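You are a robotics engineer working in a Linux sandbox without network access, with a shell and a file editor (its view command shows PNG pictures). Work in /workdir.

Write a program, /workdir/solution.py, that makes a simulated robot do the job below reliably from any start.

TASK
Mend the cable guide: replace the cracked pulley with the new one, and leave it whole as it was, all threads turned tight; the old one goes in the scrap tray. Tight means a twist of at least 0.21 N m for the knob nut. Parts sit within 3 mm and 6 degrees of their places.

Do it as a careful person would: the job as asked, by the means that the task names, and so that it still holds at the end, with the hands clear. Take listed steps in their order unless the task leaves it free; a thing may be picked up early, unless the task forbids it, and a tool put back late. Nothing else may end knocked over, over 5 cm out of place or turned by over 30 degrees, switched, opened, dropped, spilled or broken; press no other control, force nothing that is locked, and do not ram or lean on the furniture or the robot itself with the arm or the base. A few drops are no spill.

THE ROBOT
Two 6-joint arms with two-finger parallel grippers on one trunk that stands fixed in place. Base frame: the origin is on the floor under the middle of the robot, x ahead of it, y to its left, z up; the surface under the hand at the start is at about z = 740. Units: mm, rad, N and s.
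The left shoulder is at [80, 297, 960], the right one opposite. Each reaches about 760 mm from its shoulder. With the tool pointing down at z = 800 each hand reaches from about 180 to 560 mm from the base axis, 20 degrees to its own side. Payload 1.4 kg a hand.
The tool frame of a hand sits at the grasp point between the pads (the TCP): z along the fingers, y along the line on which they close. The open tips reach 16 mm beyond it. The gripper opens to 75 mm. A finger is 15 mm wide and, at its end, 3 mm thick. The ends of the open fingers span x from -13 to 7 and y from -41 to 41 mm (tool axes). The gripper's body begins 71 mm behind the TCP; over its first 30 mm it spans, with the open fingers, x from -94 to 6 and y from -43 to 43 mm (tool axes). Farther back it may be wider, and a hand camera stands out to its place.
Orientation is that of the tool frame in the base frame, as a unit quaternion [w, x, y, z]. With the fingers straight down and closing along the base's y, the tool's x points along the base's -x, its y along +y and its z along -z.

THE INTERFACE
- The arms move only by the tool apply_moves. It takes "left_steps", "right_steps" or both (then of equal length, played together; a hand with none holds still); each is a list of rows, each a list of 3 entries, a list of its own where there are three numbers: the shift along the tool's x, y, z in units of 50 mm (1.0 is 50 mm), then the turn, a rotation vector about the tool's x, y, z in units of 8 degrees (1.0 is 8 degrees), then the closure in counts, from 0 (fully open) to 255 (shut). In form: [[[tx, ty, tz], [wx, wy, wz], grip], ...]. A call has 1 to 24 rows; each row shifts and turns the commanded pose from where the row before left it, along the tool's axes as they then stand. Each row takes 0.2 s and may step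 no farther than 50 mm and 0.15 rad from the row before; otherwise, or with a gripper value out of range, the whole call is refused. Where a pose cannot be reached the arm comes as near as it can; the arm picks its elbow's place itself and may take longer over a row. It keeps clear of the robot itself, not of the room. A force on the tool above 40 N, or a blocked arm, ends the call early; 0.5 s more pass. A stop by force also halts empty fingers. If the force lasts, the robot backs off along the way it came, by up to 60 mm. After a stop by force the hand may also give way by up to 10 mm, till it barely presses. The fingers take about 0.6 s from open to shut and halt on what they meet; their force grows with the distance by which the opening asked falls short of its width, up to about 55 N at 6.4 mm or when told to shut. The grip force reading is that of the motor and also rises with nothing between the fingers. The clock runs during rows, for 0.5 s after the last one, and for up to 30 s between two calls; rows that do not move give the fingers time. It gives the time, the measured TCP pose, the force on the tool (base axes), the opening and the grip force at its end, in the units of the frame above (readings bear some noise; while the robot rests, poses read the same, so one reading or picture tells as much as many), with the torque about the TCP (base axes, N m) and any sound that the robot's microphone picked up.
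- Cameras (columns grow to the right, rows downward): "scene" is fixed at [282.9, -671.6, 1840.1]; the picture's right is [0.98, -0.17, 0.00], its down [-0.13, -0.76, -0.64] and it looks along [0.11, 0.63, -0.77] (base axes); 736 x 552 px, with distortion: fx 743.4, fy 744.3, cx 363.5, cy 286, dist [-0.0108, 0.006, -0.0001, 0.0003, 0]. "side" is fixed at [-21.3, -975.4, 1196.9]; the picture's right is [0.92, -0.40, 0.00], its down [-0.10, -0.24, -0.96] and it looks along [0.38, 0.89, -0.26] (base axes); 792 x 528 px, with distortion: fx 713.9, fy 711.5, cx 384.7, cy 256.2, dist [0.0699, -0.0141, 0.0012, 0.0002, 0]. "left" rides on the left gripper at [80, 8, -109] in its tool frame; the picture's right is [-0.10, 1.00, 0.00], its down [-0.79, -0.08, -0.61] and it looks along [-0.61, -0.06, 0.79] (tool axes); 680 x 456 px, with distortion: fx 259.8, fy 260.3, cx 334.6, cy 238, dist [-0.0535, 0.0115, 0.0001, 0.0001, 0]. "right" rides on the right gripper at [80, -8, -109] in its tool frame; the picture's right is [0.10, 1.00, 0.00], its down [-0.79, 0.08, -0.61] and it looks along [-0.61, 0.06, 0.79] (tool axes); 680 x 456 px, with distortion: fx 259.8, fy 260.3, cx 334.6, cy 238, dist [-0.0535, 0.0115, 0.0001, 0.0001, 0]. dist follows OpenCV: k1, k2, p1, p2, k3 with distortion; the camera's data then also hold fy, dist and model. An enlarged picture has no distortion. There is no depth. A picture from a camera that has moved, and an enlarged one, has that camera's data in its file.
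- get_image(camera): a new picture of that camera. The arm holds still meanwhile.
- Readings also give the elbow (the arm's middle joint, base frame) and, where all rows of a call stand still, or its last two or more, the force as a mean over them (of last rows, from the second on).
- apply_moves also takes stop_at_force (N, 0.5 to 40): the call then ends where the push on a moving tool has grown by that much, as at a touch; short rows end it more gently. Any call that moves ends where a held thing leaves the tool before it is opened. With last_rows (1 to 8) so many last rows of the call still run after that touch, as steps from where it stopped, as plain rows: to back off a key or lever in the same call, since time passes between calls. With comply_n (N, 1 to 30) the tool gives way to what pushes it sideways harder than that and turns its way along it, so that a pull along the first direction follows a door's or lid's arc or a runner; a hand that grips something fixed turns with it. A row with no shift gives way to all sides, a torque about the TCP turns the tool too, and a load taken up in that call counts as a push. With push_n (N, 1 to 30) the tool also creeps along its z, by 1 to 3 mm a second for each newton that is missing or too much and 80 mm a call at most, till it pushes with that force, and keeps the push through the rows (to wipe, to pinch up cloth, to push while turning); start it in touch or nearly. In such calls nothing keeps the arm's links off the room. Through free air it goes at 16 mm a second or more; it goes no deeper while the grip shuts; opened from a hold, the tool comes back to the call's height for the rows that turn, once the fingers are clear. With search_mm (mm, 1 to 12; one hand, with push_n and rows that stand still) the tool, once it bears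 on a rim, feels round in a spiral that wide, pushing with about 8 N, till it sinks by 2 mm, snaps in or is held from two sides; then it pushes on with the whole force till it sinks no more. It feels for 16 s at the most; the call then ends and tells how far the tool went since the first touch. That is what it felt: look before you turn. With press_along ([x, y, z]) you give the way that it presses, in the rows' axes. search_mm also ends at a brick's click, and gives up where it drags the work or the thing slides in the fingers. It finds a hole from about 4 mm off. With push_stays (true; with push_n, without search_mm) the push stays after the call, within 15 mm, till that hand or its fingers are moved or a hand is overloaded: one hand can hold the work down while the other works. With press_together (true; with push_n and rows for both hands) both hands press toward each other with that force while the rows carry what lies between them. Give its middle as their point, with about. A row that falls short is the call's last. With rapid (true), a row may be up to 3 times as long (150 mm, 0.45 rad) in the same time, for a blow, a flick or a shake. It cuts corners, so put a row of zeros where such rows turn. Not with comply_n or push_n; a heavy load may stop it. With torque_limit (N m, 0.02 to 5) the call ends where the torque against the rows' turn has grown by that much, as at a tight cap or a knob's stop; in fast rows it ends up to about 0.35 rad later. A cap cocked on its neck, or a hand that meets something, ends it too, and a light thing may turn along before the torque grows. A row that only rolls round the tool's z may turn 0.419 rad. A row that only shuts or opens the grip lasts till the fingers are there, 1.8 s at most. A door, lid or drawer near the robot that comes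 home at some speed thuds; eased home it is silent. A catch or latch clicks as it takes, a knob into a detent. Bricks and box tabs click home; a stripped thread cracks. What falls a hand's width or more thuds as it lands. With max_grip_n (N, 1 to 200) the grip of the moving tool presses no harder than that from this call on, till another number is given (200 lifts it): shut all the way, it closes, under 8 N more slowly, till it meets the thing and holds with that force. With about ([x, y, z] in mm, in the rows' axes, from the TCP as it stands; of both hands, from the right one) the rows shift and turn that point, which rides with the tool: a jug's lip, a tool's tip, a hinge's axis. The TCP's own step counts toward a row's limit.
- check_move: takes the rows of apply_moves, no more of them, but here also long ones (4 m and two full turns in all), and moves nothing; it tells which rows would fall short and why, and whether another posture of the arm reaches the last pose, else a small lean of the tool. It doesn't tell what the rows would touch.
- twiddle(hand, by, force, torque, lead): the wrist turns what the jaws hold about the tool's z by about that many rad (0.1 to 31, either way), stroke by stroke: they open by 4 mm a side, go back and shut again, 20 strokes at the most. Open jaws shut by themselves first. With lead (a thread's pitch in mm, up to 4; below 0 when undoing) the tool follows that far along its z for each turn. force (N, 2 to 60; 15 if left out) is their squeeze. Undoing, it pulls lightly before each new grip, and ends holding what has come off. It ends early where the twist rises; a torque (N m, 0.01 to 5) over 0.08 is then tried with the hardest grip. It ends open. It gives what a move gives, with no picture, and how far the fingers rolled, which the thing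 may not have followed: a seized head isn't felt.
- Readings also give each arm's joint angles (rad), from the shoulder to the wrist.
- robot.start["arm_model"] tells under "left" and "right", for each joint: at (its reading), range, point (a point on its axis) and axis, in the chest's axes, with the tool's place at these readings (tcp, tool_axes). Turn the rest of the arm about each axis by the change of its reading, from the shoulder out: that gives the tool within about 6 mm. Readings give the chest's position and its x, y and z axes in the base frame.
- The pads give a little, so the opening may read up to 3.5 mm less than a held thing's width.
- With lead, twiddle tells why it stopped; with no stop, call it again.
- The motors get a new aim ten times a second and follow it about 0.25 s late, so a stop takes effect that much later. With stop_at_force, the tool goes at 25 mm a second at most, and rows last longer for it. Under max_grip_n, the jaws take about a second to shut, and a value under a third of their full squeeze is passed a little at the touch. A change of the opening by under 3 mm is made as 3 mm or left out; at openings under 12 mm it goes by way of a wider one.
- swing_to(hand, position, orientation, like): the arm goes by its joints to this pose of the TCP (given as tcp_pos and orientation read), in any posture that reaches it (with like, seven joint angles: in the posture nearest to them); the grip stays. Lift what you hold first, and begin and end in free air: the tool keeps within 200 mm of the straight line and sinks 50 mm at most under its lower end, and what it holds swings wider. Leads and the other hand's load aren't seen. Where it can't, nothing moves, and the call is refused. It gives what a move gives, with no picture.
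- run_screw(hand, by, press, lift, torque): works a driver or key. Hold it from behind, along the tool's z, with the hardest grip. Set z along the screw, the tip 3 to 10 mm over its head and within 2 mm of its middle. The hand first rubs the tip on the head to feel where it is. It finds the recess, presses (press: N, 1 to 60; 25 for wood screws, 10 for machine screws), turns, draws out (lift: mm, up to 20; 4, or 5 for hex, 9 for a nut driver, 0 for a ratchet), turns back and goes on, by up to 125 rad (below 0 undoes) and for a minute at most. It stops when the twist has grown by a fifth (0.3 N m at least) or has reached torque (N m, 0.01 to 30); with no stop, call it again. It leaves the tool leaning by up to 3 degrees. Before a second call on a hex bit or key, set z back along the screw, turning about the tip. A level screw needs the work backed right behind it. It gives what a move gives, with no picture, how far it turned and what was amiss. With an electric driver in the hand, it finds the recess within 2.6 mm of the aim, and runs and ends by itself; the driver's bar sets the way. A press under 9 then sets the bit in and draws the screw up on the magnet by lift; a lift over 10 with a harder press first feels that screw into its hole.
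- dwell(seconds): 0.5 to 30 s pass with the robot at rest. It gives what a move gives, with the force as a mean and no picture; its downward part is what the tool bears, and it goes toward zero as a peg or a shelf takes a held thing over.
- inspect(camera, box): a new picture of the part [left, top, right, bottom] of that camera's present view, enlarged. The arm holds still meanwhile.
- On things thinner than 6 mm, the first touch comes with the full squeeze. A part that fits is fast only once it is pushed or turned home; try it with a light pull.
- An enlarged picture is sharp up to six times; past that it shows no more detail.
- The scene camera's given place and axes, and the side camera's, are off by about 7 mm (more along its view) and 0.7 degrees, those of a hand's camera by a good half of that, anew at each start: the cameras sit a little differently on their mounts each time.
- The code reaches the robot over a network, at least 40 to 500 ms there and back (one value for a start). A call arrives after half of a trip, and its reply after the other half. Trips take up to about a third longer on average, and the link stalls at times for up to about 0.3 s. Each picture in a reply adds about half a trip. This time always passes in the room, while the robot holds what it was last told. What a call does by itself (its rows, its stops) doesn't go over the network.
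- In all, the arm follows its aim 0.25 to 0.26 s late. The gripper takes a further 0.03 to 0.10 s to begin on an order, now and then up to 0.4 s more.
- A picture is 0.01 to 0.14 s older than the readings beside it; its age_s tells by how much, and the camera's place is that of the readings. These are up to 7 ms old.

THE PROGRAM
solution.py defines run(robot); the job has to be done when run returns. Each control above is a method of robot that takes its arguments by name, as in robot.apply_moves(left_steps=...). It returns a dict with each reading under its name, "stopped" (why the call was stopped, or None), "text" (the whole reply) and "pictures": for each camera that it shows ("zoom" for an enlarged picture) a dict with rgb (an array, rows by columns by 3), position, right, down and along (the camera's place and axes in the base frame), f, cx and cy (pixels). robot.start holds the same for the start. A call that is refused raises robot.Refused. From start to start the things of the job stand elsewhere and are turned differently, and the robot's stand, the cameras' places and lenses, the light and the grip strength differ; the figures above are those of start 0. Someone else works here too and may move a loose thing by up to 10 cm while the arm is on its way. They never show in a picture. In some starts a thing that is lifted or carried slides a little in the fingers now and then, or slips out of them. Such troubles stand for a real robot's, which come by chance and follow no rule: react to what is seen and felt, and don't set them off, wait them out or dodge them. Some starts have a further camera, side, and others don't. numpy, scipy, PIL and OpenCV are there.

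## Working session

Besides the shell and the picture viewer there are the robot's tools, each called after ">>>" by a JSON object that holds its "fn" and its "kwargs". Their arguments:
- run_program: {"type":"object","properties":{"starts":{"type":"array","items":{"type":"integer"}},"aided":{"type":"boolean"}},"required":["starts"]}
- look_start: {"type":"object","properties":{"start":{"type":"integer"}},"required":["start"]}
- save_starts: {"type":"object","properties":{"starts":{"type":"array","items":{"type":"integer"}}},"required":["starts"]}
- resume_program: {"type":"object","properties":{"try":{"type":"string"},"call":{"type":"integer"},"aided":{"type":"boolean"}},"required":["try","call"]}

Start 0 reads:
time_s: 0.0
left_tcp_pos: [309.2, 246.4, 971.3]
left_orientation: [0.007, 0.004, 1.0, -0.01]
left_ft_force: [-0.2, 0.4, -0.6]
left_wrist_torque: [0.02, -0.02, 0.01]
left_finger_gap: 75.0
left_grasp_force: 0.0
left_joint angles: [0.173, 0.084, 0.0, 1.772, 1.271, 1.553, 0.164]
left_elbow: [101.1, 293.2, 1223.0]
right_tcp_pos: [267.7, -40.0, 973.0]
right_orientation: [-0.001, -0.009, 1.0, 0.01]
right_ft_force: [-0.2, 0.9, -0.2]
right_wrist_torque: [0.03, -0.03, 0.0]
right_finger_gap: 75.0
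right_grasp_force: 0.1
right_joint angles: [0.796, 0.335, 0.0, 1.461, 1.332, 1.555, 0.778]
right_elbow: [135.0, -224.1, 1209.0]
chest position: [0.2, 0.3, 960.0]
chest axes: [[1.0, 0.0, 0.0], [0.0, 1.0, 0.0], [0.0, 0.0, 1.0]]
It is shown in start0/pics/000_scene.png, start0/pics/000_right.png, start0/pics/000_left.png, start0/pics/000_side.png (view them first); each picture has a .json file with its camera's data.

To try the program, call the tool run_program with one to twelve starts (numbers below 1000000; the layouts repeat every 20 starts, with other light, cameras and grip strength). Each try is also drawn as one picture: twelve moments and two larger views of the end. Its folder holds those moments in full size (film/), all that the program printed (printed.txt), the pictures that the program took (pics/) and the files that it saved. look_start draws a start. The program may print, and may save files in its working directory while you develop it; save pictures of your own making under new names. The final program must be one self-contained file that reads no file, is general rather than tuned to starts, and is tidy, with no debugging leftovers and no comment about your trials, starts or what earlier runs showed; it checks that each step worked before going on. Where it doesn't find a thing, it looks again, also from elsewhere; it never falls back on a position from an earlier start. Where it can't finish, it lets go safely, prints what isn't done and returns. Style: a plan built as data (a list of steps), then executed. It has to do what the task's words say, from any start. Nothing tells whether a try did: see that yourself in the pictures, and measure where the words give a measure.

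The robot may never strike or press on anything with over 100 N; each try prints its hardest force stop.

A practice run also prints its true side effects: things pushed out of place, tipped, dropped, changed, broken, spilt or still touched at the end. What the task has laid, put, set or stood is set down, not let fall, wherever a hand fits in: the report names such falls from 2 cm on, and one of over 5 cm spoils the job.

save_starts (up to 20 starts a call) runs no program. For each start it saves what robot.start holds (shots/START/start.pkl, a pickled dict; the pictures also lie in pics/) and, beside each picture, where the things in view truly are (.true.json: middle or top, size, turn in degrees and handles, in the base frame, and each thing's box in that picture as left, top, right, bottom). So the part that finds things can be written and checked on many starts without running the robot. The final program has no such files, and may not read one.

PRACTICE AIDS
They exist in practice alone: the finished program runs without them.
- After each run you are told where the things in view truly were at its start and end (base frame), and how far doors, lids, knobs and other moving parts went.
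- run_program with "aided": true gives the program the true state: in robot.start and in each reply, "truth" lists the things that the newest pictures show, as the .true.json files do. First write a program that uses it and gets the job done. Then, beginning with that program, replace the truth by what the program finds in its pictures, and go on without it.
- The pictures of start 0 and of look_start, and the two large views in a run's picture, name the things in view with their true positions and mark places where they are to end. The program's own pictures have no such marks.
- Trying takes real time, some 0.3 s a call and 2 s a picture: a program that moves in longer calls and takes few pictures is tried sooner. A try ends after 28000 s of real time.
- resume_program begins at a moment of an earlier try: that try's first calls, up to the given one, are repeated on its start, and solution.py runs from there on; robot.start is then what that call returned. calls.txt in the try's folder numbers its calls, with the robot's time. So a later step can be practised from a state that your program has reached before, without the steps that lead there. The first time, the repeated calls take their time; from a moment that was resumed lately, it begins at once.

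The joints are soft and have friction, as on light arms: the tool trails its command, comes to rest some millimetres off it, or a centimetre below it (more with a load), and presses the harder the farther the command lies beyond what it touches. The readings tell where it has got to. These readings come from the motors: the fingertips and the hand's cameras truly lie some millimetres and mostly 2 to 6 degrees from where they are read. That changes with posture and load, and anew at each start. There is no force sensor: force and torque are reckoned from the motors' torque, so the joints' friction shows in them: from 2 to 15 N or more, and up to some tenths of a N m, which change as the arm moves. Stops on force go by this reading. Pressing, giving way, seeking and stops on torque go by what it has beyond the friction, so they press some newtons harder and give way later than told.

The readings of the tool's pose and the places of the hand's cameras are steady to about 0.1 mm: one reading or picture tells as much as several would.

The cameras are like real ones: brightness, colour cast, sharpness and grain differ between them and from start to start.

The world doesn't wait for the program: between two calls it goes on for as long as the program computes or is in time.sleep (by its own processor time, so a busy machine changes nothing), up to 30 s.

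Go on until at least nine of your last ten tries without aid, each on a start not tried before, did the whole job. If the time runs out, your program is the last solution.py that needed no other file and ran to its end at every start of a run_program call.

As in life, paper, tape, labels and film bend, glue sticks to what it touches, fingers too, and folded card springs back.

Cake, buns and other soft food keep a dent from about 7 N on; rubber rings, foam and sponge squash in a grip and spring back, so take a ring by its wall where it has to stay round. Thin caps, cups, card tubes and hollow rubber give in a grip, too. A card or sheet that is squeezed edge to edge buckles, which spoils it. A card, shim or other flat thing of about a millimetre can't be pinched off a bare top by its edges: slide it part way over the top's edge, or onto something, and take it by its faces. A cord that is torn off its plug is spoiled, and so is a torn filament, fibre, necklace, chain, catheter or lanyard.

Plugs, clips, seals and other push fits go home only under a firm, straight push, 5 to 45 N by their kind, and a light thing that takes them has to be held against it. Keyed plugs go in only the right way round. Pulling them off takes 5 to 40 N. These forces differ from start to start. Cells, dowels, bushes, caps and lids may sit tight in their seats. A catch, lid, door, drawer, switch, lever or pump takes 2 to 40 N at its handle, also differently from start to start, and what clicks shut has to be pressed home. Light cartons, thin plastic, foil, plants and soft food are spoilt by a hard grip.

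```bash
cd /workdir; ls -laR . | head -50; for f in start0/pics/*.json; do echo $f; cat $f; echo; done; nproc; free -g; python3 -V; pip list 2>/dev/null
```

```text
.:
total 16
drwxr-xr-x  4 agent agent 4096 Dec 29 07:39 .
drwxr-xr-x 22 root  root  4096 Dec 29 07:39 ..
drwxr-xr-x  2 agent agent 4096 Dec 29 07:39 pics
drwxr-xr-x  3 agent agent 4096 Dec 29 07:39 start0

./pics:
total 8
drwxr-xr-x 2 agent agent 4096 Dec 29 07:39 .
drwxr-xr-x 4 agent agent 4096 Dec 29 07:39 ..

./start0:
total 12
drwxr-xr-x 3 agent agent 4096 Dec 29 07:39 .
drwxr-xr-x 4 agent agent 4096 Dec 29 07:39 ..
drwxr-xr-x 2 agent agent 4096 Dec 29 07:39 pics

./start0/pics:
total 1716
drwxr-xr-x 2 agent agent   4096 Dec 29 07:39 .
drwxr-xr-x 3 agent agent   4096 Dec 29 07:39 ..
-rw-r--r-- 1 agent agent    276 Jan  1  1970 000_left.json
-rw-r--r-- 1 agent agent 348518 Jan  1  1970 000_left.png
-rw-r--r-- 1 agent agent    272 Jan  1  1970 000_right.json
-rw-r--r-- 1 agent agent 348358 Jan  1  1970 000_right.png
-rw-r--r-- 1 agent agent    275 Jan  1  1970 000_scene.json
-rw-r--r-- 1 agent agent 542146 Jan  1  1970 000_scene.png
-rw-r--r-- 1 agent agent    272 Jan  1  1970 000_side.json
-rw-r--r-- 1 agent agent 481056 Jan  1  1970 000_side.png
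start0/pics/000_left.json
{"position": [227.0, 257.2, 1079.9], "right": [0.1046, 0.9944, -0.0165], "down": [0.7763, -0.0713, 0.6262], "along": [0.6215, -0.0784, -0.7795], "f": 259.8, "cx": 334.6, "cy": 238.0, "fy": 260.3, "dist": [-0.0535, 0.0115, 0.0001, 0.0001, 0], "model": "radial", "age_s": 0.114}
start0/pics/000_right.json
{"position": [188.3, -52.6, 1081.6], "right": [-0.1158, 0.993, 0.023], "down": [0.7853, 0.0773, 0.6143], "along": [0.6082, 0.0892, -0.7887], "f": 259.8, "cx": 334.6, "cy": 238.0, "fy": 260.3, "dist": [-0.0535, 0.0115, 0.0001, 0.0001, 0], "model": "radial", "age_s": 0.107}
start0/pics/000_scene.json
{"position": [282.9, -671.6, 1840.1], "right": [0.9848, -0.1739, 0.0], "down": [-0.1342, -0.7598, -0.6362], "along": [0.1107, 0.6265, -0.7716], "f": 743.4, "cx": 363.5, "cy": 286.0, "fy": 744.3, "dist": [-0.0108, 0.006, -0.0001, 0.0003, 0], "model": "radial", "age_s": 0.117}
start0/pics/000_side.json
{"position": [-21.3, -975.4, 1196.9], "right": [0.917, -0.3988, 0.0], "down": [-0.1045, -0.2403, -0.965], "along": [0.3849, 0.885, -0.2621], "f": 713.9, "cx": 384.7, "cy": 256.2, "fy": 711.5, "dist": [0.0699, -0.0141, 0.0012, 0.0002, 0], "model": "radial", "age_s": 0.128}
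2
               total        used        free      shared  buff/cache   available
Mem:               3           0           3           0           0           3
Swap:              0           0           0
Python 3.13.15
```

View /workdir/start0/pics/000_scene.png

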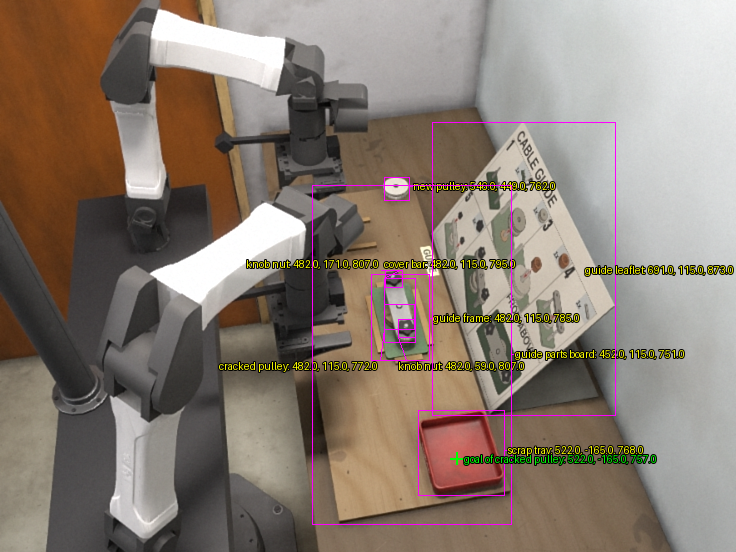

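View /workdir/start0/pics/000_right.png

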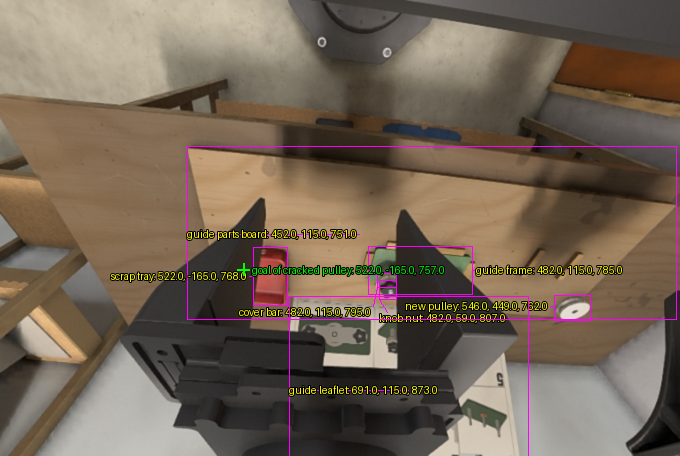

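View /workdir/start0/pics/000_left.png

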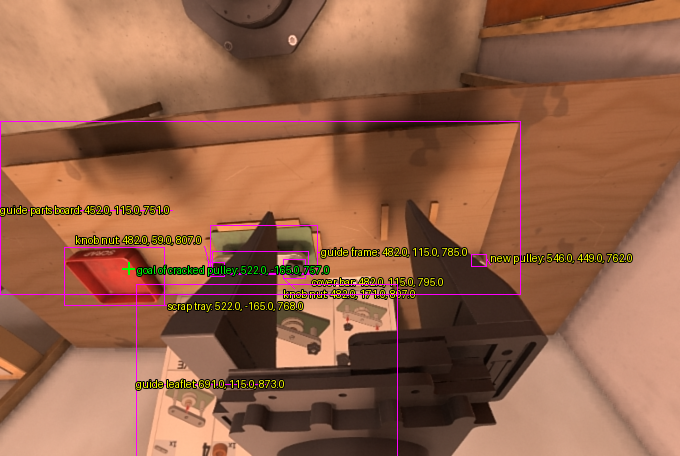

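View /workdir/start0/pics/000_side.png

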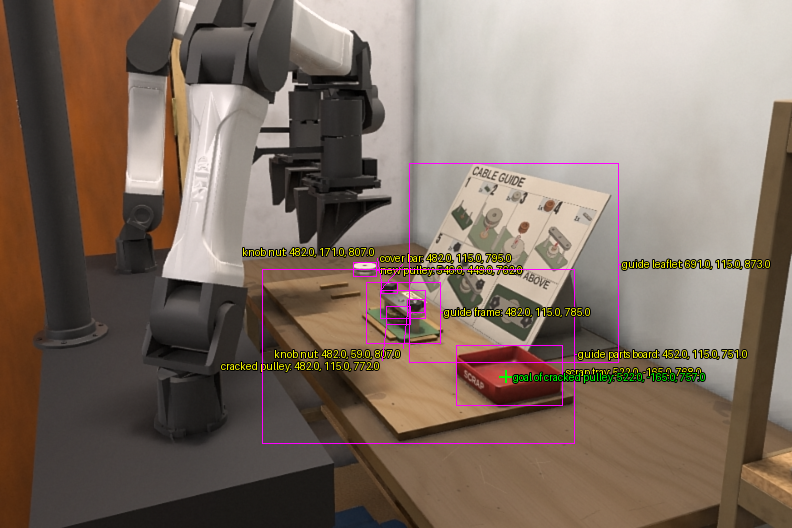

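>>> {"fn": "save_starts", "kwargs": {"starts": [0,1,2,3,4,5,6,7,8,9,10,11,12,13,14,15,16,17,18,19]}}

```text
shots/0: start.pkl, pics/000_scene.true.json, pics/000_right.true.json, pics/000_left.true.json, pics/000_side.true.json
shots/1: start.pkl, pics/000_scene.true.json, pics/000_right.true.json, pics/000_left.true.json, pics/000_side.true.json
shots/2: start.pkl, pics/000_scene.true.json, pics/000_right.true.json, pics/000_left.true.json, pics/000_side.true.json
shots/3: start.pkl, pics/000_scene.true.json, pics/000_right.true.json, pics/000_left.true.json, pics/000_side.true.json
shots/4: start.pkl, pics/000_scene.true.json, pics/000_right.true.json, pics/000_left.true.json, pics/000_side.true.json
shots/5: start.pkl, pics/000_scene.true.json, pics/000_right.true.json, pics/000_left.true.json, pics/000_side.true.json
shots/6: start.pkl, pics/000_scene.true.json, pics/000_right.true.json, pics/000_left.true.json, pics/000_side.true.json
shots/7: start.pkl, pics/000_scene.true.json, pics/000_right.true.json, pics/000_left.true.json, pics/000_side.true.json
shots/8: start.pkl, pics/000_scene.true.json, pics/000_right.true.json, pics/000_left.true.json, pics/000_side.true.json
shots/9: start.pkl, pics/000_scene.true.json, pics/000_right.true.json, pics/000_left.true.json, pics/000_side.true.json
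shots/10: start.pkl, pics/000_scene.true.json, pics/000_right.true.json, pics/000_left.true.json, pics/000_side.true.json
shots/11: start.pkl, pics/000_scene.true.json, pics/000_right.true.json, pics/000_left.true.json, pics/000_side.true.json
shots/12: start.pkl, pics/000_scene.true.json, pics/000_right.true.json, pics/000_left.true.json, pics/000_side.true.json
shots/13: start.pkl, pics/000_scene.true.json, pics/000_right.true.json, pics/000_left.true.json, pics/000_side.true.json
shots/14: start.pkl, pics/000_scene.true.json, pics/000_right.true.json, pics/000_left.true.json, pics/000_side.true.json
shots/15: start.pkl, pics/000_scene.true.json, pics/000_right.true.json, pics/000_left.true.json, pics/000_side.true.json
shots/16: start.pkl, pics/000_scene.true.json, pics/000_right.true.json, pics/000_left.true.json, pics/000_side.true.json
shots/17: start.pkl, pics/000_scene.true.json, pics/000_right.true.json, pics/000_left.true.json, pics/000_side.true.json
shots/18: start.pkl, pics/000_scene.true.json, pics/000_right.true.json, pics/000_left.true.json, pics/000_side.true.json
shots/19: start.pkl, pics/000_scene.true.json, pics/000_right.true.json, pics/000_left.true.json, pics/000_side.true.json
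```

```bash
cd /workdir; ls -R shots | head -40; cat shots/0/pics/*scene.true.json; python3 -c "
import numpy, scipy, cv2, PIL; print(numpy.__version__, scipy.__version__, cv2.__version__, PIL.__version__)
import pickle
d=pickle.load(open('shots/0/start.pkl','rb'))
for k,v in d.items():
    if k!='pictures': print(k, v)
"
```

```text
shots:
0
1
10
11
12
13
14
15
16
17
18
19
2
3
4
5
6
7
8
9

shots/0:
pics
start.pkl

shots/0/pics:
000_left.json
000_left.png
000_left.true.json
000_right.json
000_right.png
000_right.true.json
000_scene.json
000_scene.png
000_scene.true.json
000_side.json
000_side.png
000_side.true.json

{"time_s": 0.0, "things": [{"name": "new pulley", "centre": [546.0, 449.0, 762.0], "size": [52.0, 52.0, 18.0], "yaw": 58.0, "tilt": 0, "foot_top_z": [753.0, 771.0], "box": [384, 177, 409, 200]}, {"name": "cover bar", "centre": [482.0, 115.0, 795.0], "size": [146.0, 34.0, 8.0], "yaw": -90.0, "tilt": 0, "foot_top_z": [791.0, 799.0], "box": [384, 278, 415, 342]}, {"name": "knob nut", "centre": [482.0, 171.0, 807.0], "size": [29.0, 29.0, 16.0], "yaw": -90.0, "tilt": 0, "foot_top_z": [799.0, 815.0], "box": [385, 270, 402, 287]}, {"name": "knob nut", "centre": [482.0, 59.0, 807.0], "size": [29.0, 29.0, 16.0], "yaw": -90.0, "tilt": 0, "foot_top_z": [799.0, 815.0], "box": [398, 319, 415, 337]}, {"name": "cracked pulley", "centre": [482.0, 115.0, 772.0], "size": [52.0, 52.0, 18.0], "yaw": -90.0, "tilt": 0, "foot_top_z": [763.0, 781.0], "box": [384, 304, 414, 329]}, {"name": "guide scrap", "top": [522.0, -165.0, 757.0], "size": [114.0, 104.0], "yaw": -90.0}, {"name": "guide parts board", "centre": [452.0, 115.0, 751.0], "size": [700.0, 270.0, 22.0], "yaw": -90.0, "tilt": 0, "foot_top_z": [740.0, 761.0], "box": [312, 185, 511, 524]}, {"name": "guide frame", "centre":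 [482.0, 115.0, 785.0], "size": [160.0, 76.0, 64.0], "yaw": -90.0, "tilt": 0, "foot_top_z": [753.0, 817.0], "box": [371, 274, 429, 360]}, {"name": "scrap tray", "centre": [522.0, -165.0, 768.0], "size": [120.0, 110.0, 30.0], "yaw": -90.0, "tilt": 0, "foot_top_z": [753.0, 783.0], "box": [418, 410, 504, 495]}, {"name": "guide leaflet", "centre": [691.0, 115.0, 873.0], "size": [420.0, 193.0, 265.0], "yaw": -90.0, "tilt": 0, "foot_top_z": [740.0, 1005.0], "box": [432, 122, 615, 415]}]}2.3.5 1.16.1 4.12.0 12.3.0
stopped None
text time_s: 0.0
left_tcp_pos: [309.2, 246.4, 971.3]
left_orientation: [0.007, 0.004, 1.0, -0.01]
left_ft_force: [-0.2, 0.4, -0.6]
left_wrist_torque: [0.02, -0.02, 0.01]
left_finger_gap: 75.0
left_grasp_force: 0.0
left_joint angles: [0.173, 0.084, 0.0, 1.772, 1.271, 1.553, 0.164]
left_elbow: [101.1, 293.2, 1223.0]
right_tcp_pos: [267.7, -40.0, 973.0]
right_orientation: [-0.001, -0.009, 1.0, 0.01]
right_ft_force: [-0.2, 0.9, -0.2]
right_wrist_torque: [0.03, -0.03, 0.0]
right_finger_gap: 75.0
right_grasp_force: 0.1
right_joint angles: [0.796, 0.335, 0.0, 1.461, 1.332, 1.555, 0.778]
right_elbow: [135.0, -224.1, 1209.0]
chest position: [0.2, 0.3, 960.0]
chest axes: [[1.0, 0.0, 0.0], [0.0, 1.0, 0.0], [0.0, 0.0, 1.0]]
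time_s 0.0
left_tcp_pos [309.2, 246.4, 971.3]
left_orientation [0.007, 0.004, 1.0, -0.01]
left_ft_force [-0.2, 0.4, -0.6]
left_wrist_torque [0.02, -0.02, 0.01]
left_finger_gap 75.0
left_grasp_force 0.0
left_joint angles [0.173, 0.084, 0.0, 1.772, 1.271, 1.553, 0.164]
left_elbow [101.1, 293.2, 1223.0]
right_tcp_pos [267.7, -40.0, 973.0]
right_orientation [-0.001, -0.009, 1.0, 0.01]
right_ft_force [-0.2, 0.9, -0.2]
right_wrist_torque [0.03, -0.03, 0.0]
right_finger_gap 75.0
right_grasp_force 0.1
right_joint angles [0.796, 0.335, 0.0, 1.461, 1.332, 1.555, 0.778]
right_elbow [135.0, -224.1, 1209.0]
chest position [0.2, 0.3, 960.0]
chest axes [[1.0, 0.0, 0.0], [0.0, 1.0, 0.0], [0.0, 0.0, 1.0]]
arm_model {'left': {'at': [0.17261, 0.0829, 0.00017, 1.77116, 1.27008, 1.55369, 0.16493], 'range': [[-2.58309, 3.01942], [-1.53589, 2.05949], [0.0, 0.0], [0.03491, 3.05433], [-1.53589, 1.53589], [0.03491, 3.10669], [-2.05949, 2.05949]], 'point': [[60.0, 300.0, -40.9], [79.7, 296.5, 0.0], [79.7, 296.5, 0.0], [101.2, 292.8, 263.1], [349.5, 249.5, 252.2], [389.7, 242.5, 178.9], [351.3, 248.6, 143.0]], 'axis': [[0.0, 0.0, -1.0], [0.1717, 0.9852, 0.0], [0.0, 0.0, 0.0], [0.1717, 0.9852, 0.0], [0.1717, 0.9852, 0.0], [0.985, -0.1717, 0.0175], [-0.0143, 0.0199, 0.9997]], 'slides': [False, False, False, False, False, False, False], 'tcp': [309.2, 246.3, 11.4], 'tool_axes': [[-0.9999, 0.0076, -0.0145], [0.0079, 0.9998, -0.0198], [0.0143, -0.0199, -0.9997]]}, 'right': {'at': [0.7957, 0.33475, 0.0, 1.46119, 1.33134, 1.55474, 0.77807], 'range': [[-2.58309, 3.01942], [-1.53589, 2.05949], [0.0, 0.0], [0.03491, 3.05433], [-1.53589, 1.53589], [0.03491, 3.10669], [-2.05949, 2.05949]], 'point': [[60.0, -300.0, -40.9], [74.0, -285.7, 0.0], [74.0, -285.7, 0.0], [134.7, -223.7, 249.4], [311.1, -43.6, 253.2],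 [339.5, -14.6, 179.8], [311.9, -42.1, 143.9]], 'axis': [[0.0, 0.0, 1.0], [-0.7144, 0.6998, 0.0], [0.0, 0.0, 0.0], [-0.7144, 0.6998, 0.0], [-0.7144, 0.6998, 0.0], [-0.6997, -0.7143, -0.0144], [-0.0014, 0.0215, -0.9998]], 'slides': [False, False, False, False, False, False, False], 'tcp': [267.7, -40.0, 13.0], 'tool_axes': [[-0.9998, -0.0179, 0.001], [-0.0178, 0.9996, 0.0215], [-0.0014, 0.0215, -0.9998]]}}
```

```bash
cd /workdir; python3 -c "
import json,pickle,numpy as np
for s in range(20):
    d=pickle.load(open(f'shots/{s}/start.pkl','rb'))
    T={}
    th=json.load(open(f'shots/{s}/pics/000_scene.true.json'))['things']
    print('---',s,list(d['pictures']), d['left_tcp_pos'], d['right_tcp_pos'], d['chest position'], d['pictures']['scene']['position'], d['pictures']['scene']['rgb'].shape, d['pictures']['left']['rgb'].shape,d['pictures']['left']['f'])
    for t in th:
        print('   ',t['name'],t.get('centre',t.get('top')),t['size'],t['yaw'])
" | cut -c1-200
```

```text
--- 0 ['scene', 'right', 'left', 'side'] [309.2, 246.4, 971.3] [267.7, -40.0, 973.0] [0.2, 0.3, 960.0] [ 282.9 -671.6 1840.1] (552, 736, 3) (456, 680, 3) 259.8
    new pulley [546.0, 449.0, 762.0] [52.0, 52.0, 18.0] 58.0
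    cover bar [482.0, 115.0, 795.0] [146.0, 34.0, 8.0] -90.0
    knob nut [482.0, 171.0, 807.0] [29.0, 29.0, 16.0] -90.0
    knob nut [482.0, 59.0, 807.0] [29.0, 29.0, 16.0] -90.0
    cracked pulley [482.0, 115.0, 772.0] [52.0, 52.0, 18.0] -90.0
    guide scrap [522.0, -165.0, 757.0] [114.0, 104.0] -90.0
    guide parts board [452.0, 115.0, 751.0] [700.0, 270.0, 22.0] -90.0
    guide frame [482.0, 115.0, 785.0] [160.0, 76.0, 64.0] -90.0
    scrap tray [522.0, -165.0, 768.0] [120.0, 110.0, 30.0] -90.0
    guide leaflet [691.0, 115.0, 873.0] [420.0, 193.0, 265.0] -90.0
--- 1 ['scene', 'right', 'left', 'side'] [273.6, 34.9, 995.0] [306.0, -249.7, 971.3] [-0.0, -0.0, 960.1] [-303.6 -950.7 1522.1] (552, 736, 3) (456, 680, 3) 259.8
    new pulley [294.0, 207.0, 762.0] [52.0, 52.0, 18.0] -54.0
    cover bar [332.0, -85.0, 795.0] [146.0, 34.0, 8.0] -90.0
    knob nut [332.0, -29.0, 807.0] [29.0, 29.0, 16.0] -90.0
    knob nut [332.0, -141.0, 807.0] [29.0, 29.0, 16.0] -90.0
    cracked pulley [332.0, -85.0, 772.0] [52.0, 52.0, 18.0] -90.0
    guide scrap [372.0, -365.0, 757.0] [114.0, 104.0] -90.0
    scrap tray [372.0, -365.0, 768.0] [120.0, 110.0, 30.0] -90.0
    guide frame [332.0, -85.0, 785.0] [160.0, 76.0, 64.0] -90.0
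    guide parts board [302.0, -85.0, 751.0] [700.0, 270.0, 22.0] -90.0
    guide leaflet [541.0, -85.0, 873.0] [420.0, 193.0, 265.0] -90.0
--- 2 ['scene', 'right', 'left', 'side'] [327.5, 224.7, 970.1] [267.8, -53.8, 1000.7] [0.1, 0.1, 959.9] [ 468.4 -538.3 1432.9] (552, 736, 3) (456, 680, 3) 259.8
    new pulley [403.0, 382.0, 762.0] [52.0, 52.0, 18.0] -56.0
    cover bar [382.0, 115.0, 795.0] [146.0, 34.0, 8.0] -90.0
    knob nut [382.0, 171.0, 807.0] [29.0, 29.0, 16.0] -90.0
    knob nut [382.0, 59.0, 807.0] [29.0, 29.0, 16.0] -90.0
    cracked pulley [382.0, 115.0, 772.0] [52.0, 52.0, 18.0] -90.0
    guide scrap [422.0, -165.0, 757.0] [114.0, 104.0] -90.0
    guide frame [382.0, 115.0, 785.0] [160.0, 76.0, 64.0] -90.0
    guide parts board [352.0, 115.0, 751.0] [700.0, 270.0, 22.0] -90.0
    scrap tray [422.0, -165.0, 768.0] [120.0, 110.0, 30.0] -90.0
    guide leaflet [591.0, 115.0, 873.0] [420.0, 193.0, 265.0] -90.0
--- 3 ['scene', 'right', 'left', 'side'] [248.1, 110.0, 1020.0] [316.7, -101.0, 972.6] [-0.1, -0.2, 959.9] [ 598.6 -859.8 1684.7] (552, 736, 3) (456, 680, 3) 259.8
    new pulley [387.0, 324.0, 762.0] [52.0, 52.0, 18.0] -89.0
    cover bar [432.0, 15.0, 795.0] [146.0, 34.0, 8.0] -90.0
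    knob nut [432.0, 71.0, 807.0] [29.0, 29.0, 16.0] -90.0
    knob nut [432.0, -41.0, 807.0] [29.0, 29.0, 16.0] -90.0
    cracked pulley [432.0, 15.0, 772.0] [52.0, 52.0, 18.0] -90.0
    guide scrap [472.0, -265.0, 757.0] [114.0, 104.0] -90.0
    guide frame [432.0, 15.0, 785.0] [160.0, 76.0, 64.0] -90.0
    guide parts board [402.0, 15.0, 751.0] [700.0, 270.0, 22.0] -90.0
    scrap tray [472.0, -265.0, 768.0] [120.0, 110.0, 30.0] -90.0
    guide leaflet [647.0, 29.0, 873.0] [420.0, 193.0, 265.0] -89.0
--- 4 ['scene', 'right', 'left', 'side'] [287.3, 177.0, 1019.5] [265.6, -73.5, 971.1] [-0.0, -0.1, 960.1] [ 239.4 -991.1 1519.2] (552, 736, 3) (456, 680, 3) 259.8
    new pulley [461.0, 334.0, 762.0] [52.0, 52.0, 18.0] 151.0
    cover bar [382.0, 65.0, 795.0] [146.0, 34.0, 8.0] -90.0
    knob nut [382.0, 121.0, 807.0] [29.0, 29.0, 16.0] -90.0
    knob nut [382.0, 9.0, 807.0] [29.0, 29.0, 16.0] -90.0
    cracked pulley [382.0, 65.0, 772.0] [52.0, 52.0, 18.0] -90.0
    guide scrap [422.0, -215.0, 757.0] [114.0, 104.0] -90.0
    guide frame [382.0, 65.0, 785.0] [160.0, 76.0, 64.0] -90.0
    guide parts board [352.0, 65.0, 751.0] [700.0, 270.0, 22.0] -90.0
    scrap tray [422.0, -215.0, 768.0] [120.0, 110.0, 30.0] -90.0
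    guide leaflet [595.0, 49.0, 873.0] [420.0, 193.0, 265.0] -91.0
--- 5 ['scene', 'right', 'left', 'side'] [301.3, 143.1, 972.1] [300.2, -141.6, 997.7] [0.1, -0.2, 960.1] [ 539.9 -634.8 1452.4] (552, 736, 3) (456, 680, 3) 259.8
    new pulley [479.0, 297.0, 762.0] [52.0, 52.0, 18.0] -179.0
    cover bar [382.0, 15.0, 795.0] [146.0, 34.0, 8.0] -90.0
    knob nut [382.0, 71.0, 807.0] [29.0, 29.0, 16.0] -90.0
    knob nut [382.0, -41.0, 807.0] [29.0, 29.0, 16.0] -90.0
    cracked pulley [382.0, 15.0, 772.0] [52.0, 52.0, 18.0] -90.0
    guide scrap [422.0, -265.0, 757.0] [114.0, 104.0] -90.0
    guide frame [382.0, 15.0, 785.0] [160.0, 76.0, 64.0] -90.0
    guide parts board [352.0, 15.0, 751.0] [700.0, 270.0, 22.0] -90.0
    scrap tray [422.0, -265.0, 768.0] [120.0, 110.0, 30.0] -90.0
    guide leaflet [594.0, -2.0, 873.0] [420.0, 193.0, 265.0] -90.0
--- 6 ['scene', 'right', 'left', 'side'] [304.6, 132.7, 971.4] [289.6, -156.8, 971.8] [0.1, -0.2, 959.9] [ 410.9 -934.3 1729.9] (552, 736, 3) (456, 680, 3) 259.8
    new pulley [494.0, 302.0, 762.0] [52.0, 52.0, 18.0] -81.0
    cover bar [432.0, -35.0, 795.0] [146.0, 34.0, 8.0] -90.0
    knob nut [432.0, 21.0, 807.0] [29.0, 29.0, 16.0] -90.0
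    knob nut [432.0, -91.0, 807.0] [29.0, 29.0, 16.0] -90.0
    cracked pulley [432.0, -35.0, 772.0] [52.0, 52.0, 18.0] -90.0
    guide scrap [472.0, -315.0, 757.0] [114.0, 104.0] -90.0
    guide parts board [402.0, -35.0, 751.0] [700.0, 270.0, 22.0] -90.0
    guide frame [432.0, -35.0, 785.0] [160.0, 76.0, 64.0] -90.0
    scrap tray [472.0, -315.0, 768.0] [120.0, 110.0, 30.0] -90.0
    guide leaflet [641.0, -35.0, 873.0] [420.0, 193.0, 265.0] -90.0
--- 7 ['scene', 'right', 'left', 'side'] [334.4, 213.9, 971.1] [268.8, -28.8, 972.6] [-0.0, 0.1, 960.1] [-411.4 -709.7 1543.7] (552, 736, 3) (456, 680, 3) 259.8
    new pulley [287.0, 364.0, 762.0] [52.0, 52.0, 18.0] 12.0
    cover bar [332.0, 65.0, 795.0] [146.0, 34.0, 8.0] -90.0
    knob nut [332.0, 121.0, 807.0] [29.0, 29.0, 16.0] -90.0
    knob nut [332.0, 9.0, 807.0] [29.0, 29.0, 16.0] -90.0
    cracked pulley [332.0, 65.0, 772.0] [52.0, 52.0, 18.0] -90.0
    guide scrap [372.0, -215.0, 757.0] [114.0, 104.0] -90.0
    guide frame [332.0, 65.0, 785.0] [160.0, 76.0, 64.0] -90.0
    guide parts board [302.0, 65.0, 751.0] [700.0, 270.0, 22.0] -90.0
    guide leaflet [541.0, 65.0, 873.0] [420.0, 193.0, 265.0] -90.0
    scrap tray [372.0, -215.0, 768.0] [120.0, 110.0, 30.0] -90.0
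--- 8 ['scene', 'right', 'left', 'side'] [293.1, 159.2, 1011.0] [315.6, -113.0, 971.9] [0.0, -0.1, 960.1] [ 573.5 -498.5 1581.2] (552, 736, 3) (456, 680, 3) 259.8
    new pulley [469.0, 392.0, 749.0] [52.0, 52.0, 18.0] -125.0
    bronze collar [432.0, 15.0, 786.0] [22.0, 22.0, 9.0] -90.0
    cover bar [432.0, 15.0, 795.0] [146.0, 34.0, 8.0] -90.0
    knob nut [432.0, 71.0, 807.0] [29.0, 29.0, 16.0] -90.0
    knob nut [432.0, -41.0, 807.0] [29.0, 29.0, 16.0] -90.0
    cracked pulley [432.0, 15.0, 772.0] [52.0, 52.0, 18.0] -90.0
    guide scrap [472.0, -265.0, 757.0] [114.0, 104.0] -90.0
    guide frame [432.0, 15.0, 785.0] [160.0, 76.0, 64.0] -90.0
    guide parts board [402.0, 15.0, 751.0] [700.0, 270.0, 22.0] -90.0
    scrap tray [472.0, -265.0, 768.0] [120.0, 110.0, 30.0] -90.0
    guide leaflet [643.0, 22.0, 873.0] [420.0, 193.0, 265.0] -90.0
--- 9 ['scene', 'right', 'left', 'side'] [290.4, 163.3, 1017.4] [312.0, -122.0, 972.1] [-0.0, 0.2, 960.1] [  20.5   14.5 1479.9] (552, 736, 3) (456, 680, 3) 259.8
    new pulley [352.0, 393.0, 749.0] [52.0, 52.0, 18.0] -33.0
    cover bar [332.0, 15.0, 795.0] [146.0, 34.0, 8.0] -90.0
    knob nut [332.0, 71.0, 807.0] [29.0, 29.0, 16.0] -90.0
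    knob nut [332.0, -41.0, 807.0] [29.0, 29.0, 16.0] -90.0
    cracked pulley [332.0, 15.0, 772.0] [52.0, 52.0, 18.0] -90.0
    guide scrap [372.0, -265.0, 757.0] [114.0, 104.0] -90.0
    guide frame [332.0, 15.0, 785.0] [160.0, 76.0, 64.0] -90.0
    scrap tray [372.0, -265.0, 768.0] [120.0, 110.0, 30.0] -90.0
    guide parts board [302.0, 15.0, 751.0] [700.0, 270.0, 22.0] -90.0
    guide leaflet [543.0, 24.0, 873.0] [420.0, 193.0, 265.0] -90.0
--- 10 ['scene', 'right', 'left', 'side'] [300.2, 153.9, 971.5] [266.0, -74.6, 1015.9] [-0.1, 0.1, 959.9] [  23.    12.3 1481.9] (552, 736, 3) (456, 680, 3) 259.8
    new pulley [422.0, 315.0, 762.0] [52.0, 52.0, 18.0] 99.0
    cover bar [382.0, 65.0, 795.0] [146.0, 34.0, 8.0] -90.0
    knob nut [382.0, 121.0, 807.0] [29.0, 29.0, 16.0] -90.0
    knob nut [382.0, 9.0, 807.0] [29.0, 29.0, 16.0] -90.0
    cracked pulley [382.0, 65.0, 772.0] [52.0, 52.0, 18.0] -90.0
    guide scrap [422.0, -215.0, 757.0] [114.0, 104.0] -90.0
    guide frame [382.0, 65.0, 785.0] [160.0, 76.0, 64.0] -90.0
    guide parts board [352.0, 65.0, 751.0] [700.0, 270.0, 22.0] -90.0
    scrap tray [422.0, -215.0, 768.0] [120.0, 110.0, 30.0] -90.0
    guide leaflet [591.0, 65.0, 873.0] [420.0, 193.0, 265.0] -90.0
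--- 11 ['scene', 'right', 'left', 'side'] [283.2, 423.3, 969.4] [349.4, -261.7, 971.3] [0.2, -0.1, 960.1] [ 581.  -613.6 1560.8] (552, 736, 3) (456, 680, 3) 259.8
    new pulley [436.0, 256.0, 762.0] [52.0, 52.0, 18.0] 124.0
    cover bar [432.0, -85.0, 795.0] [146.0, 34.0, 8.0] -90.0
    knob nut [432.0, -29.0, 807.0] [29.0, 29.0, 16.0] -90.0
    knob nut [432.0, -141.0, 807.0] [29.0, 29.0, 16.0] -90.0
    cracked pulley [432.0, -85.0, 772.0] [52.0, 52.0, 18.0] -90.0
    guide scrap [472.0, -365.0, 757.0] [114.0, 104.0] -90.0
    scrap tray [472.0, -365.0, 768.0] [120.0, 110.0, 30.0] -90.0
    guide frame [432.0, -85.0, 785.0] [160.0, 76.0, 64.0] -90.0
    guide parts board [402.0, -85.0, 751.0] [700.0, 270.0, 22.0] -90.0
    guide leaflet [641.0, -85.0, 873.0] [420.0, 193.0, 265.0] -90.0
--- 12 ['scene', 'right', 'left', 'side'] [302.4, 253.0, 970.8] [265.3, -49.2, 972.5] [0.1, 0.1, 960.0] [ 622.7 -483.9 1457.9] (552, 736, 3) (456, 680, 3) 259.8
    new pulley [449.0, 488.0, 756.0] [52.0, 52.0, 18.0] 91.0
    cover bar [432.0, 115.0, 795.0] [146.0, 34.0, 8.0] -90.0
    knob nut [432.0, 171.0, 807.0] [29.0, 29.0, 16.0] -90.0
    knob nut [432.0, 59.0, 807.0] [29.0, 29.0, 16.0] -90.0
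    cracked pulley [432.0, 115.0, 772.0] [52.0, 52.0, 18.0] -90.0
    guide scrap [472.0, -165.0, 757.0] [114.0, 104.0] -90.0
    guide parts board [402.0, 115.0, 751.0] [700.0, 270.0, 22.0] -90.0
    guide frame [432.0, 115.0, 785.0] [160.0, 76.0, 64.0] -90.0
    scrap tray [472.0, -165.0, 768.0] [120.0, 110.0, 30.0] -90.0
    guide leaflet [641.0, 115.0, 873.0] [420.0, 193.0, 265.0] -90.0
--- 13 ['scene', 'right', 'left', 'side'] [305.5, 134.6, 995.3] [295.4, -157.6, 994.1] [0.0, 0.2, 960.0] [ 440.2 -983.5 1620.6] (552, 736, 3) (456, 680, 3) 259.8
    new pulley [367.0, 281.0, 762.0] [52.0, 52.0, 18.0] -97.0
    bronze collar [382.0, -35.0, 786.0] [22.0, 22.0, 9.0] -90.0
    cover bar [382.0, -35.0, 795.0] [146.0, 34.0, 8.0] -90.0
    knob nut [382.0, 21.0, 807.0] [29.0, 29.0, 16.0] -90.0
    knob nut [382.0, -91.0, 807.0] [29.0, 29.0, 16.0] -90.0
    cracked pulley [382.0, -35.0, 772.0] [52.0, 52.0, 18.0] -90.0
    guide scrap [422.0, -315.0, 757.0] [114.0, 104.0] -90.0
    guide frame [382.0, -35.0, 785.0] [160.0, 76.0, 64.0] -90.0
    guide parts board [352.0, -35.0, 751.0] [700.0, 270.0, 22.0] -90.0
    scrap tray [422.0, -315.0, 768.0] [120.0, 110.0, 30.0] -90.0
    guide leaflet [598.0, -41.0, 873.0] [420.0, 193.0, 265.0] -89.0
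--- 14 ['scene', 'right', 'left', 'side'] [266.6, 56.0, 999.6] [320.0, -234.8, 1019.8] [0.0, -0.1, 960.0] [ 527.2 -538.8 1624.1] (552, 736, 3) (456, 680, 3) 259.8
    new pulley [435.0, 277.0, 758.0] [52.0, 52.0, 18.0] 11.0
    cover bar [382.0, -85.0, 795.0] [146.0, 34.0, 8.0] -90.0
    knob nut [382.0, -29.0, 807.0] [29.0, 29.0, 16.0] -90.0
    knob nut [382.0, -141.0, 807.0] [29.0, 29.0, 16.0] -90.0
    cracked pulley [382.0, -85.0, 772.0] [52.0, 52.0, 18.0] -90.0
    guide scrap [422.0, -365.0, 757.0] [114.0, 104.0] -90.0
    guide frame [382.0, -85.0, 785.0] [160.0, 76.0, 64.0] -90.0
    guide parts board [352.0, -85.0, 751.0] [700.0, 270.0, 22.0] -90.0
    scrap tray [422.0, -365.0, 768.0] [120.0, 110.0, 30.0] -90.0
    guide leaflet [591.0, -85.0, 873.0] [420.0, 193.0, 265.0] -90.0
--- 15 ['scene', 'right', 'left', 'side'] [271.9, 445.2, 969.4] [339.8, -204.6, 971.7] [-0.3, -0.1, 960.0] [ 409.6 -677.8 1466.3] (552, 736, 3) (456, 680, 3) 259.8
    new pulley [570.0, 256.0, 762.0] [52.0, 52.0, 18.0] 66.0
    cover bar [482.0, -35.0, 795.0] [146.0, 34.0, 8.0] -90.0
    knob nut [482.0, 21.0, 807.0] [29.0, 29.0, 16.0] -90.0
    knob nut [482.0, -91.0, 807.0] [29.0, 29.0, 16.0] -90.0
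    cracked pulley [482.0, -35.0, 772.0] [52.0, 52.0, 18.0] -90.0
    guide scrap [522.0, -315.0, 757.0] [114.0, 104.0] -90.0
    scrap tray [522.0, -315.0, 768.0] [120.0, 110.0, 30.0] -90.0
    guide parts board [452.0, -35.0, 751.0] [700.0, 270.0, 22.0] -90.0
    guide frame [482.0, -35.0, 785.0] [160.0, 76.0, 64.0] -90.0
    guide leaflet [691.0, -35.0, 873.0] [420.0, 193.0, 265.0] -90.0
--- 16 ['scene', 'right', 'left', 'side'] [264.8, 59.7, 973.8] [283.2, -177.4, 1027.7] [0.0, 0.1, 960.0] [-341.3 -835.3 1622.8] (552, 736, 3) (456, 680, 3) 259.8
    new pulley [447.0, 300.0, 749.0] [52.0, 52.0, 18.0] -34.0
    cover bar [382.0, -85.0, 795.0] [146.0, 34.0, 8.0] -90.0
    knob nut [382.0, -29.0, 807.0] [29.0, 29.0, 16.0] -90.0
    knob nut [382.0, -141.0, 807.0] [29.0, 29.0, 16.0] -90.0
    cracked pulley [382.0, -85.0, 772.0] [52.0, 52.0, 18.0] -90.0
    guide scrap [422.0, -365.0, 757.0] [114.0, 104.0] -90.0
    guide parts board [352.0, -85.0, 751.0] [700.0, 270.0, 22.0] -90.0
    guide frame [382.0, -85.0, 785.0] [160.0, 76.0, 64.0] -90.0
    scrap tray [422.0, -365.0, 768.0] [120.0, 110.0, 30.0] -90.0
    guide leaflet [599.0, -105.0, 873.0] [420.0, 193.0, 265.0] -91.0
--- 17 ['scene', 'right', 'left', 'side'] [304.9, 139.3, 971.4] [311.0, -126.7, 971.4] [-0.1, 0.1, 959.9] [ 492.6   57.4 1755.6] (552, 736, 3) (456, 680, 3) 259.8
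    new pulley [364.0, 351.0, 762.0] [52.0, 52.0, 18.0] -17.0
    cover bar [332.0, 15.0, 795.0] [146.0, 34.0, 8.0] -90.0
    knob nut [332.0, 71.0, 807.0] [29.0, 29.0, 16.0] -90.0
    knob nut [332.0, -41.0, 807.0] [29.0, 29.0, 16.0] -90.0
    cracked pulley [332.0, 15.0, 772.0] [52.0, 52.0, 18.0] -90.0
    guide scrap [372.0, -265.0, 757.0] [114.0, 104.0] -90.0
    guide frame [332.0, 15.0, 785.0] [160.0, 76.0, 64.0] -90.0
    scrap tray [372.0, -265.0, 768.0] [120.0, 110.0, 30.0] -90.0
    guide parts board [302.0, 15.0, 751.0] [700.0, 270.0, 22.0] -90.0
    guide leaflet [546.0, -10.0, 873.0] [420.0, 193.0, 265.0] -90.0
--- 18 ['scene', 'right', 'left', 'side'] [298.3, 152.7, 995.7] [268.3, -48.5, 971.7] [0.2, -0.1, 960.1] [-188.9 -843.2 1493. ] (552, 736, 3) (456, 680, 3) 259.8
    new pulley [498.0, 283.0, 762.0] [52.0, 52.0, 18.0] -11.0
    cover bar [432.0, 65.0, 795.0] [146.0, 34.0, 8.0] -90.0
    knob nut [432.0, 121.0, 807.0] [29.0, 29.0, 16.0] -90.0
    knob nut [432.0, 9.0, 807.0] [29.0, 29.0, 16.0] -90.0
    cracked pulley [432.0, 65.0, 772.0] [52.0, 52.0, 18.0] -90.0
    guide scrap [472.0, -215.0, 757.0] [114.0, 104.0] -90.0
    guide parts board [402.0, 65.0, 751.0] [700.0, 270.0, 22.0] -90.0
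    guide frame [432.0, 65.0, 785.0] [160.0, 76.0, 64.0] -90.0
    scrap tray [472.0, -215.0, 768.0] [120.0, 110.0, 30.0] -90.0
    guide leaflet [641.0, 65.0, 873.0] [420.0, 193.0, 265.0] -90.0
--- 19 ['scene', 'right', 'left', 'side'] [343.2, 198.1, 971.6] [266.9, -41.6, 972.7] [-0.1, 0.1, 959.9] [ 205.3 -669.2 1354. ] (552, 736, 3) (456, 680, 3) 259.8
    new pulley [524.0, 329.0, 762.0] [52.0, 52.0, 18.0] 174.0
    cover bar [432.0, 65.0, 795.0] [146.0, 34.0, 8.0] -90.0
    knob nut [432.0, 121.0, 807.0] [29.0, 29.0, 16.0] -90.0
    knob nut [432.0, 9.0, 807.0] [29.0, 29.0, 16.0] -90.0
    cracked pulley [432.0, 65.0, 772.0] [52.0, 52.0, 18.0] -90.0
    guide scrap [472.0, -215.0, 757.0] [114.0, 104.0] -90.0
    guide frame [432.0, 65.0, 785.0] [160.0, 76.0, 64.0] -90.0
    guide parts board [402.0, 65.0, 751.0] [700.0, 270.0, 22.0] -90.0
    scrap tray [472.0, -215.0, 768.0] [120.0, 110.0, 30.0] -90.0
    guide leaflet [648.0, 66.0, 873.0] [420.0, 193.0, 265.0] -91.0
```

```bash
cd /workdir; python3 -c "
import pickle,numpy as np,cv2
ims=[]
for s in range(20):
    d=pickle.load(open(f'shots/{s}/start.pkl','rb'))
    im=cv2.resize(d['pictures']['scene']['rgb'],(600,450),interpolation=cv2.INTER_AREA)[:,:,::-1].copy()
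    cv2.putText(im,str(s),(10,30),0,1,(0,255,255),2)
    ims.append(im)
for k in range(0,20,10):
    a=ims[k:k+10]+[0*ims[0]]*2
    cv2.imwrite(f'pics/m{k}.png',np.vstack([np.hstack(a[i:i+3]) for i in range(0,12,3)]))
"
```

```text
(no output)
```

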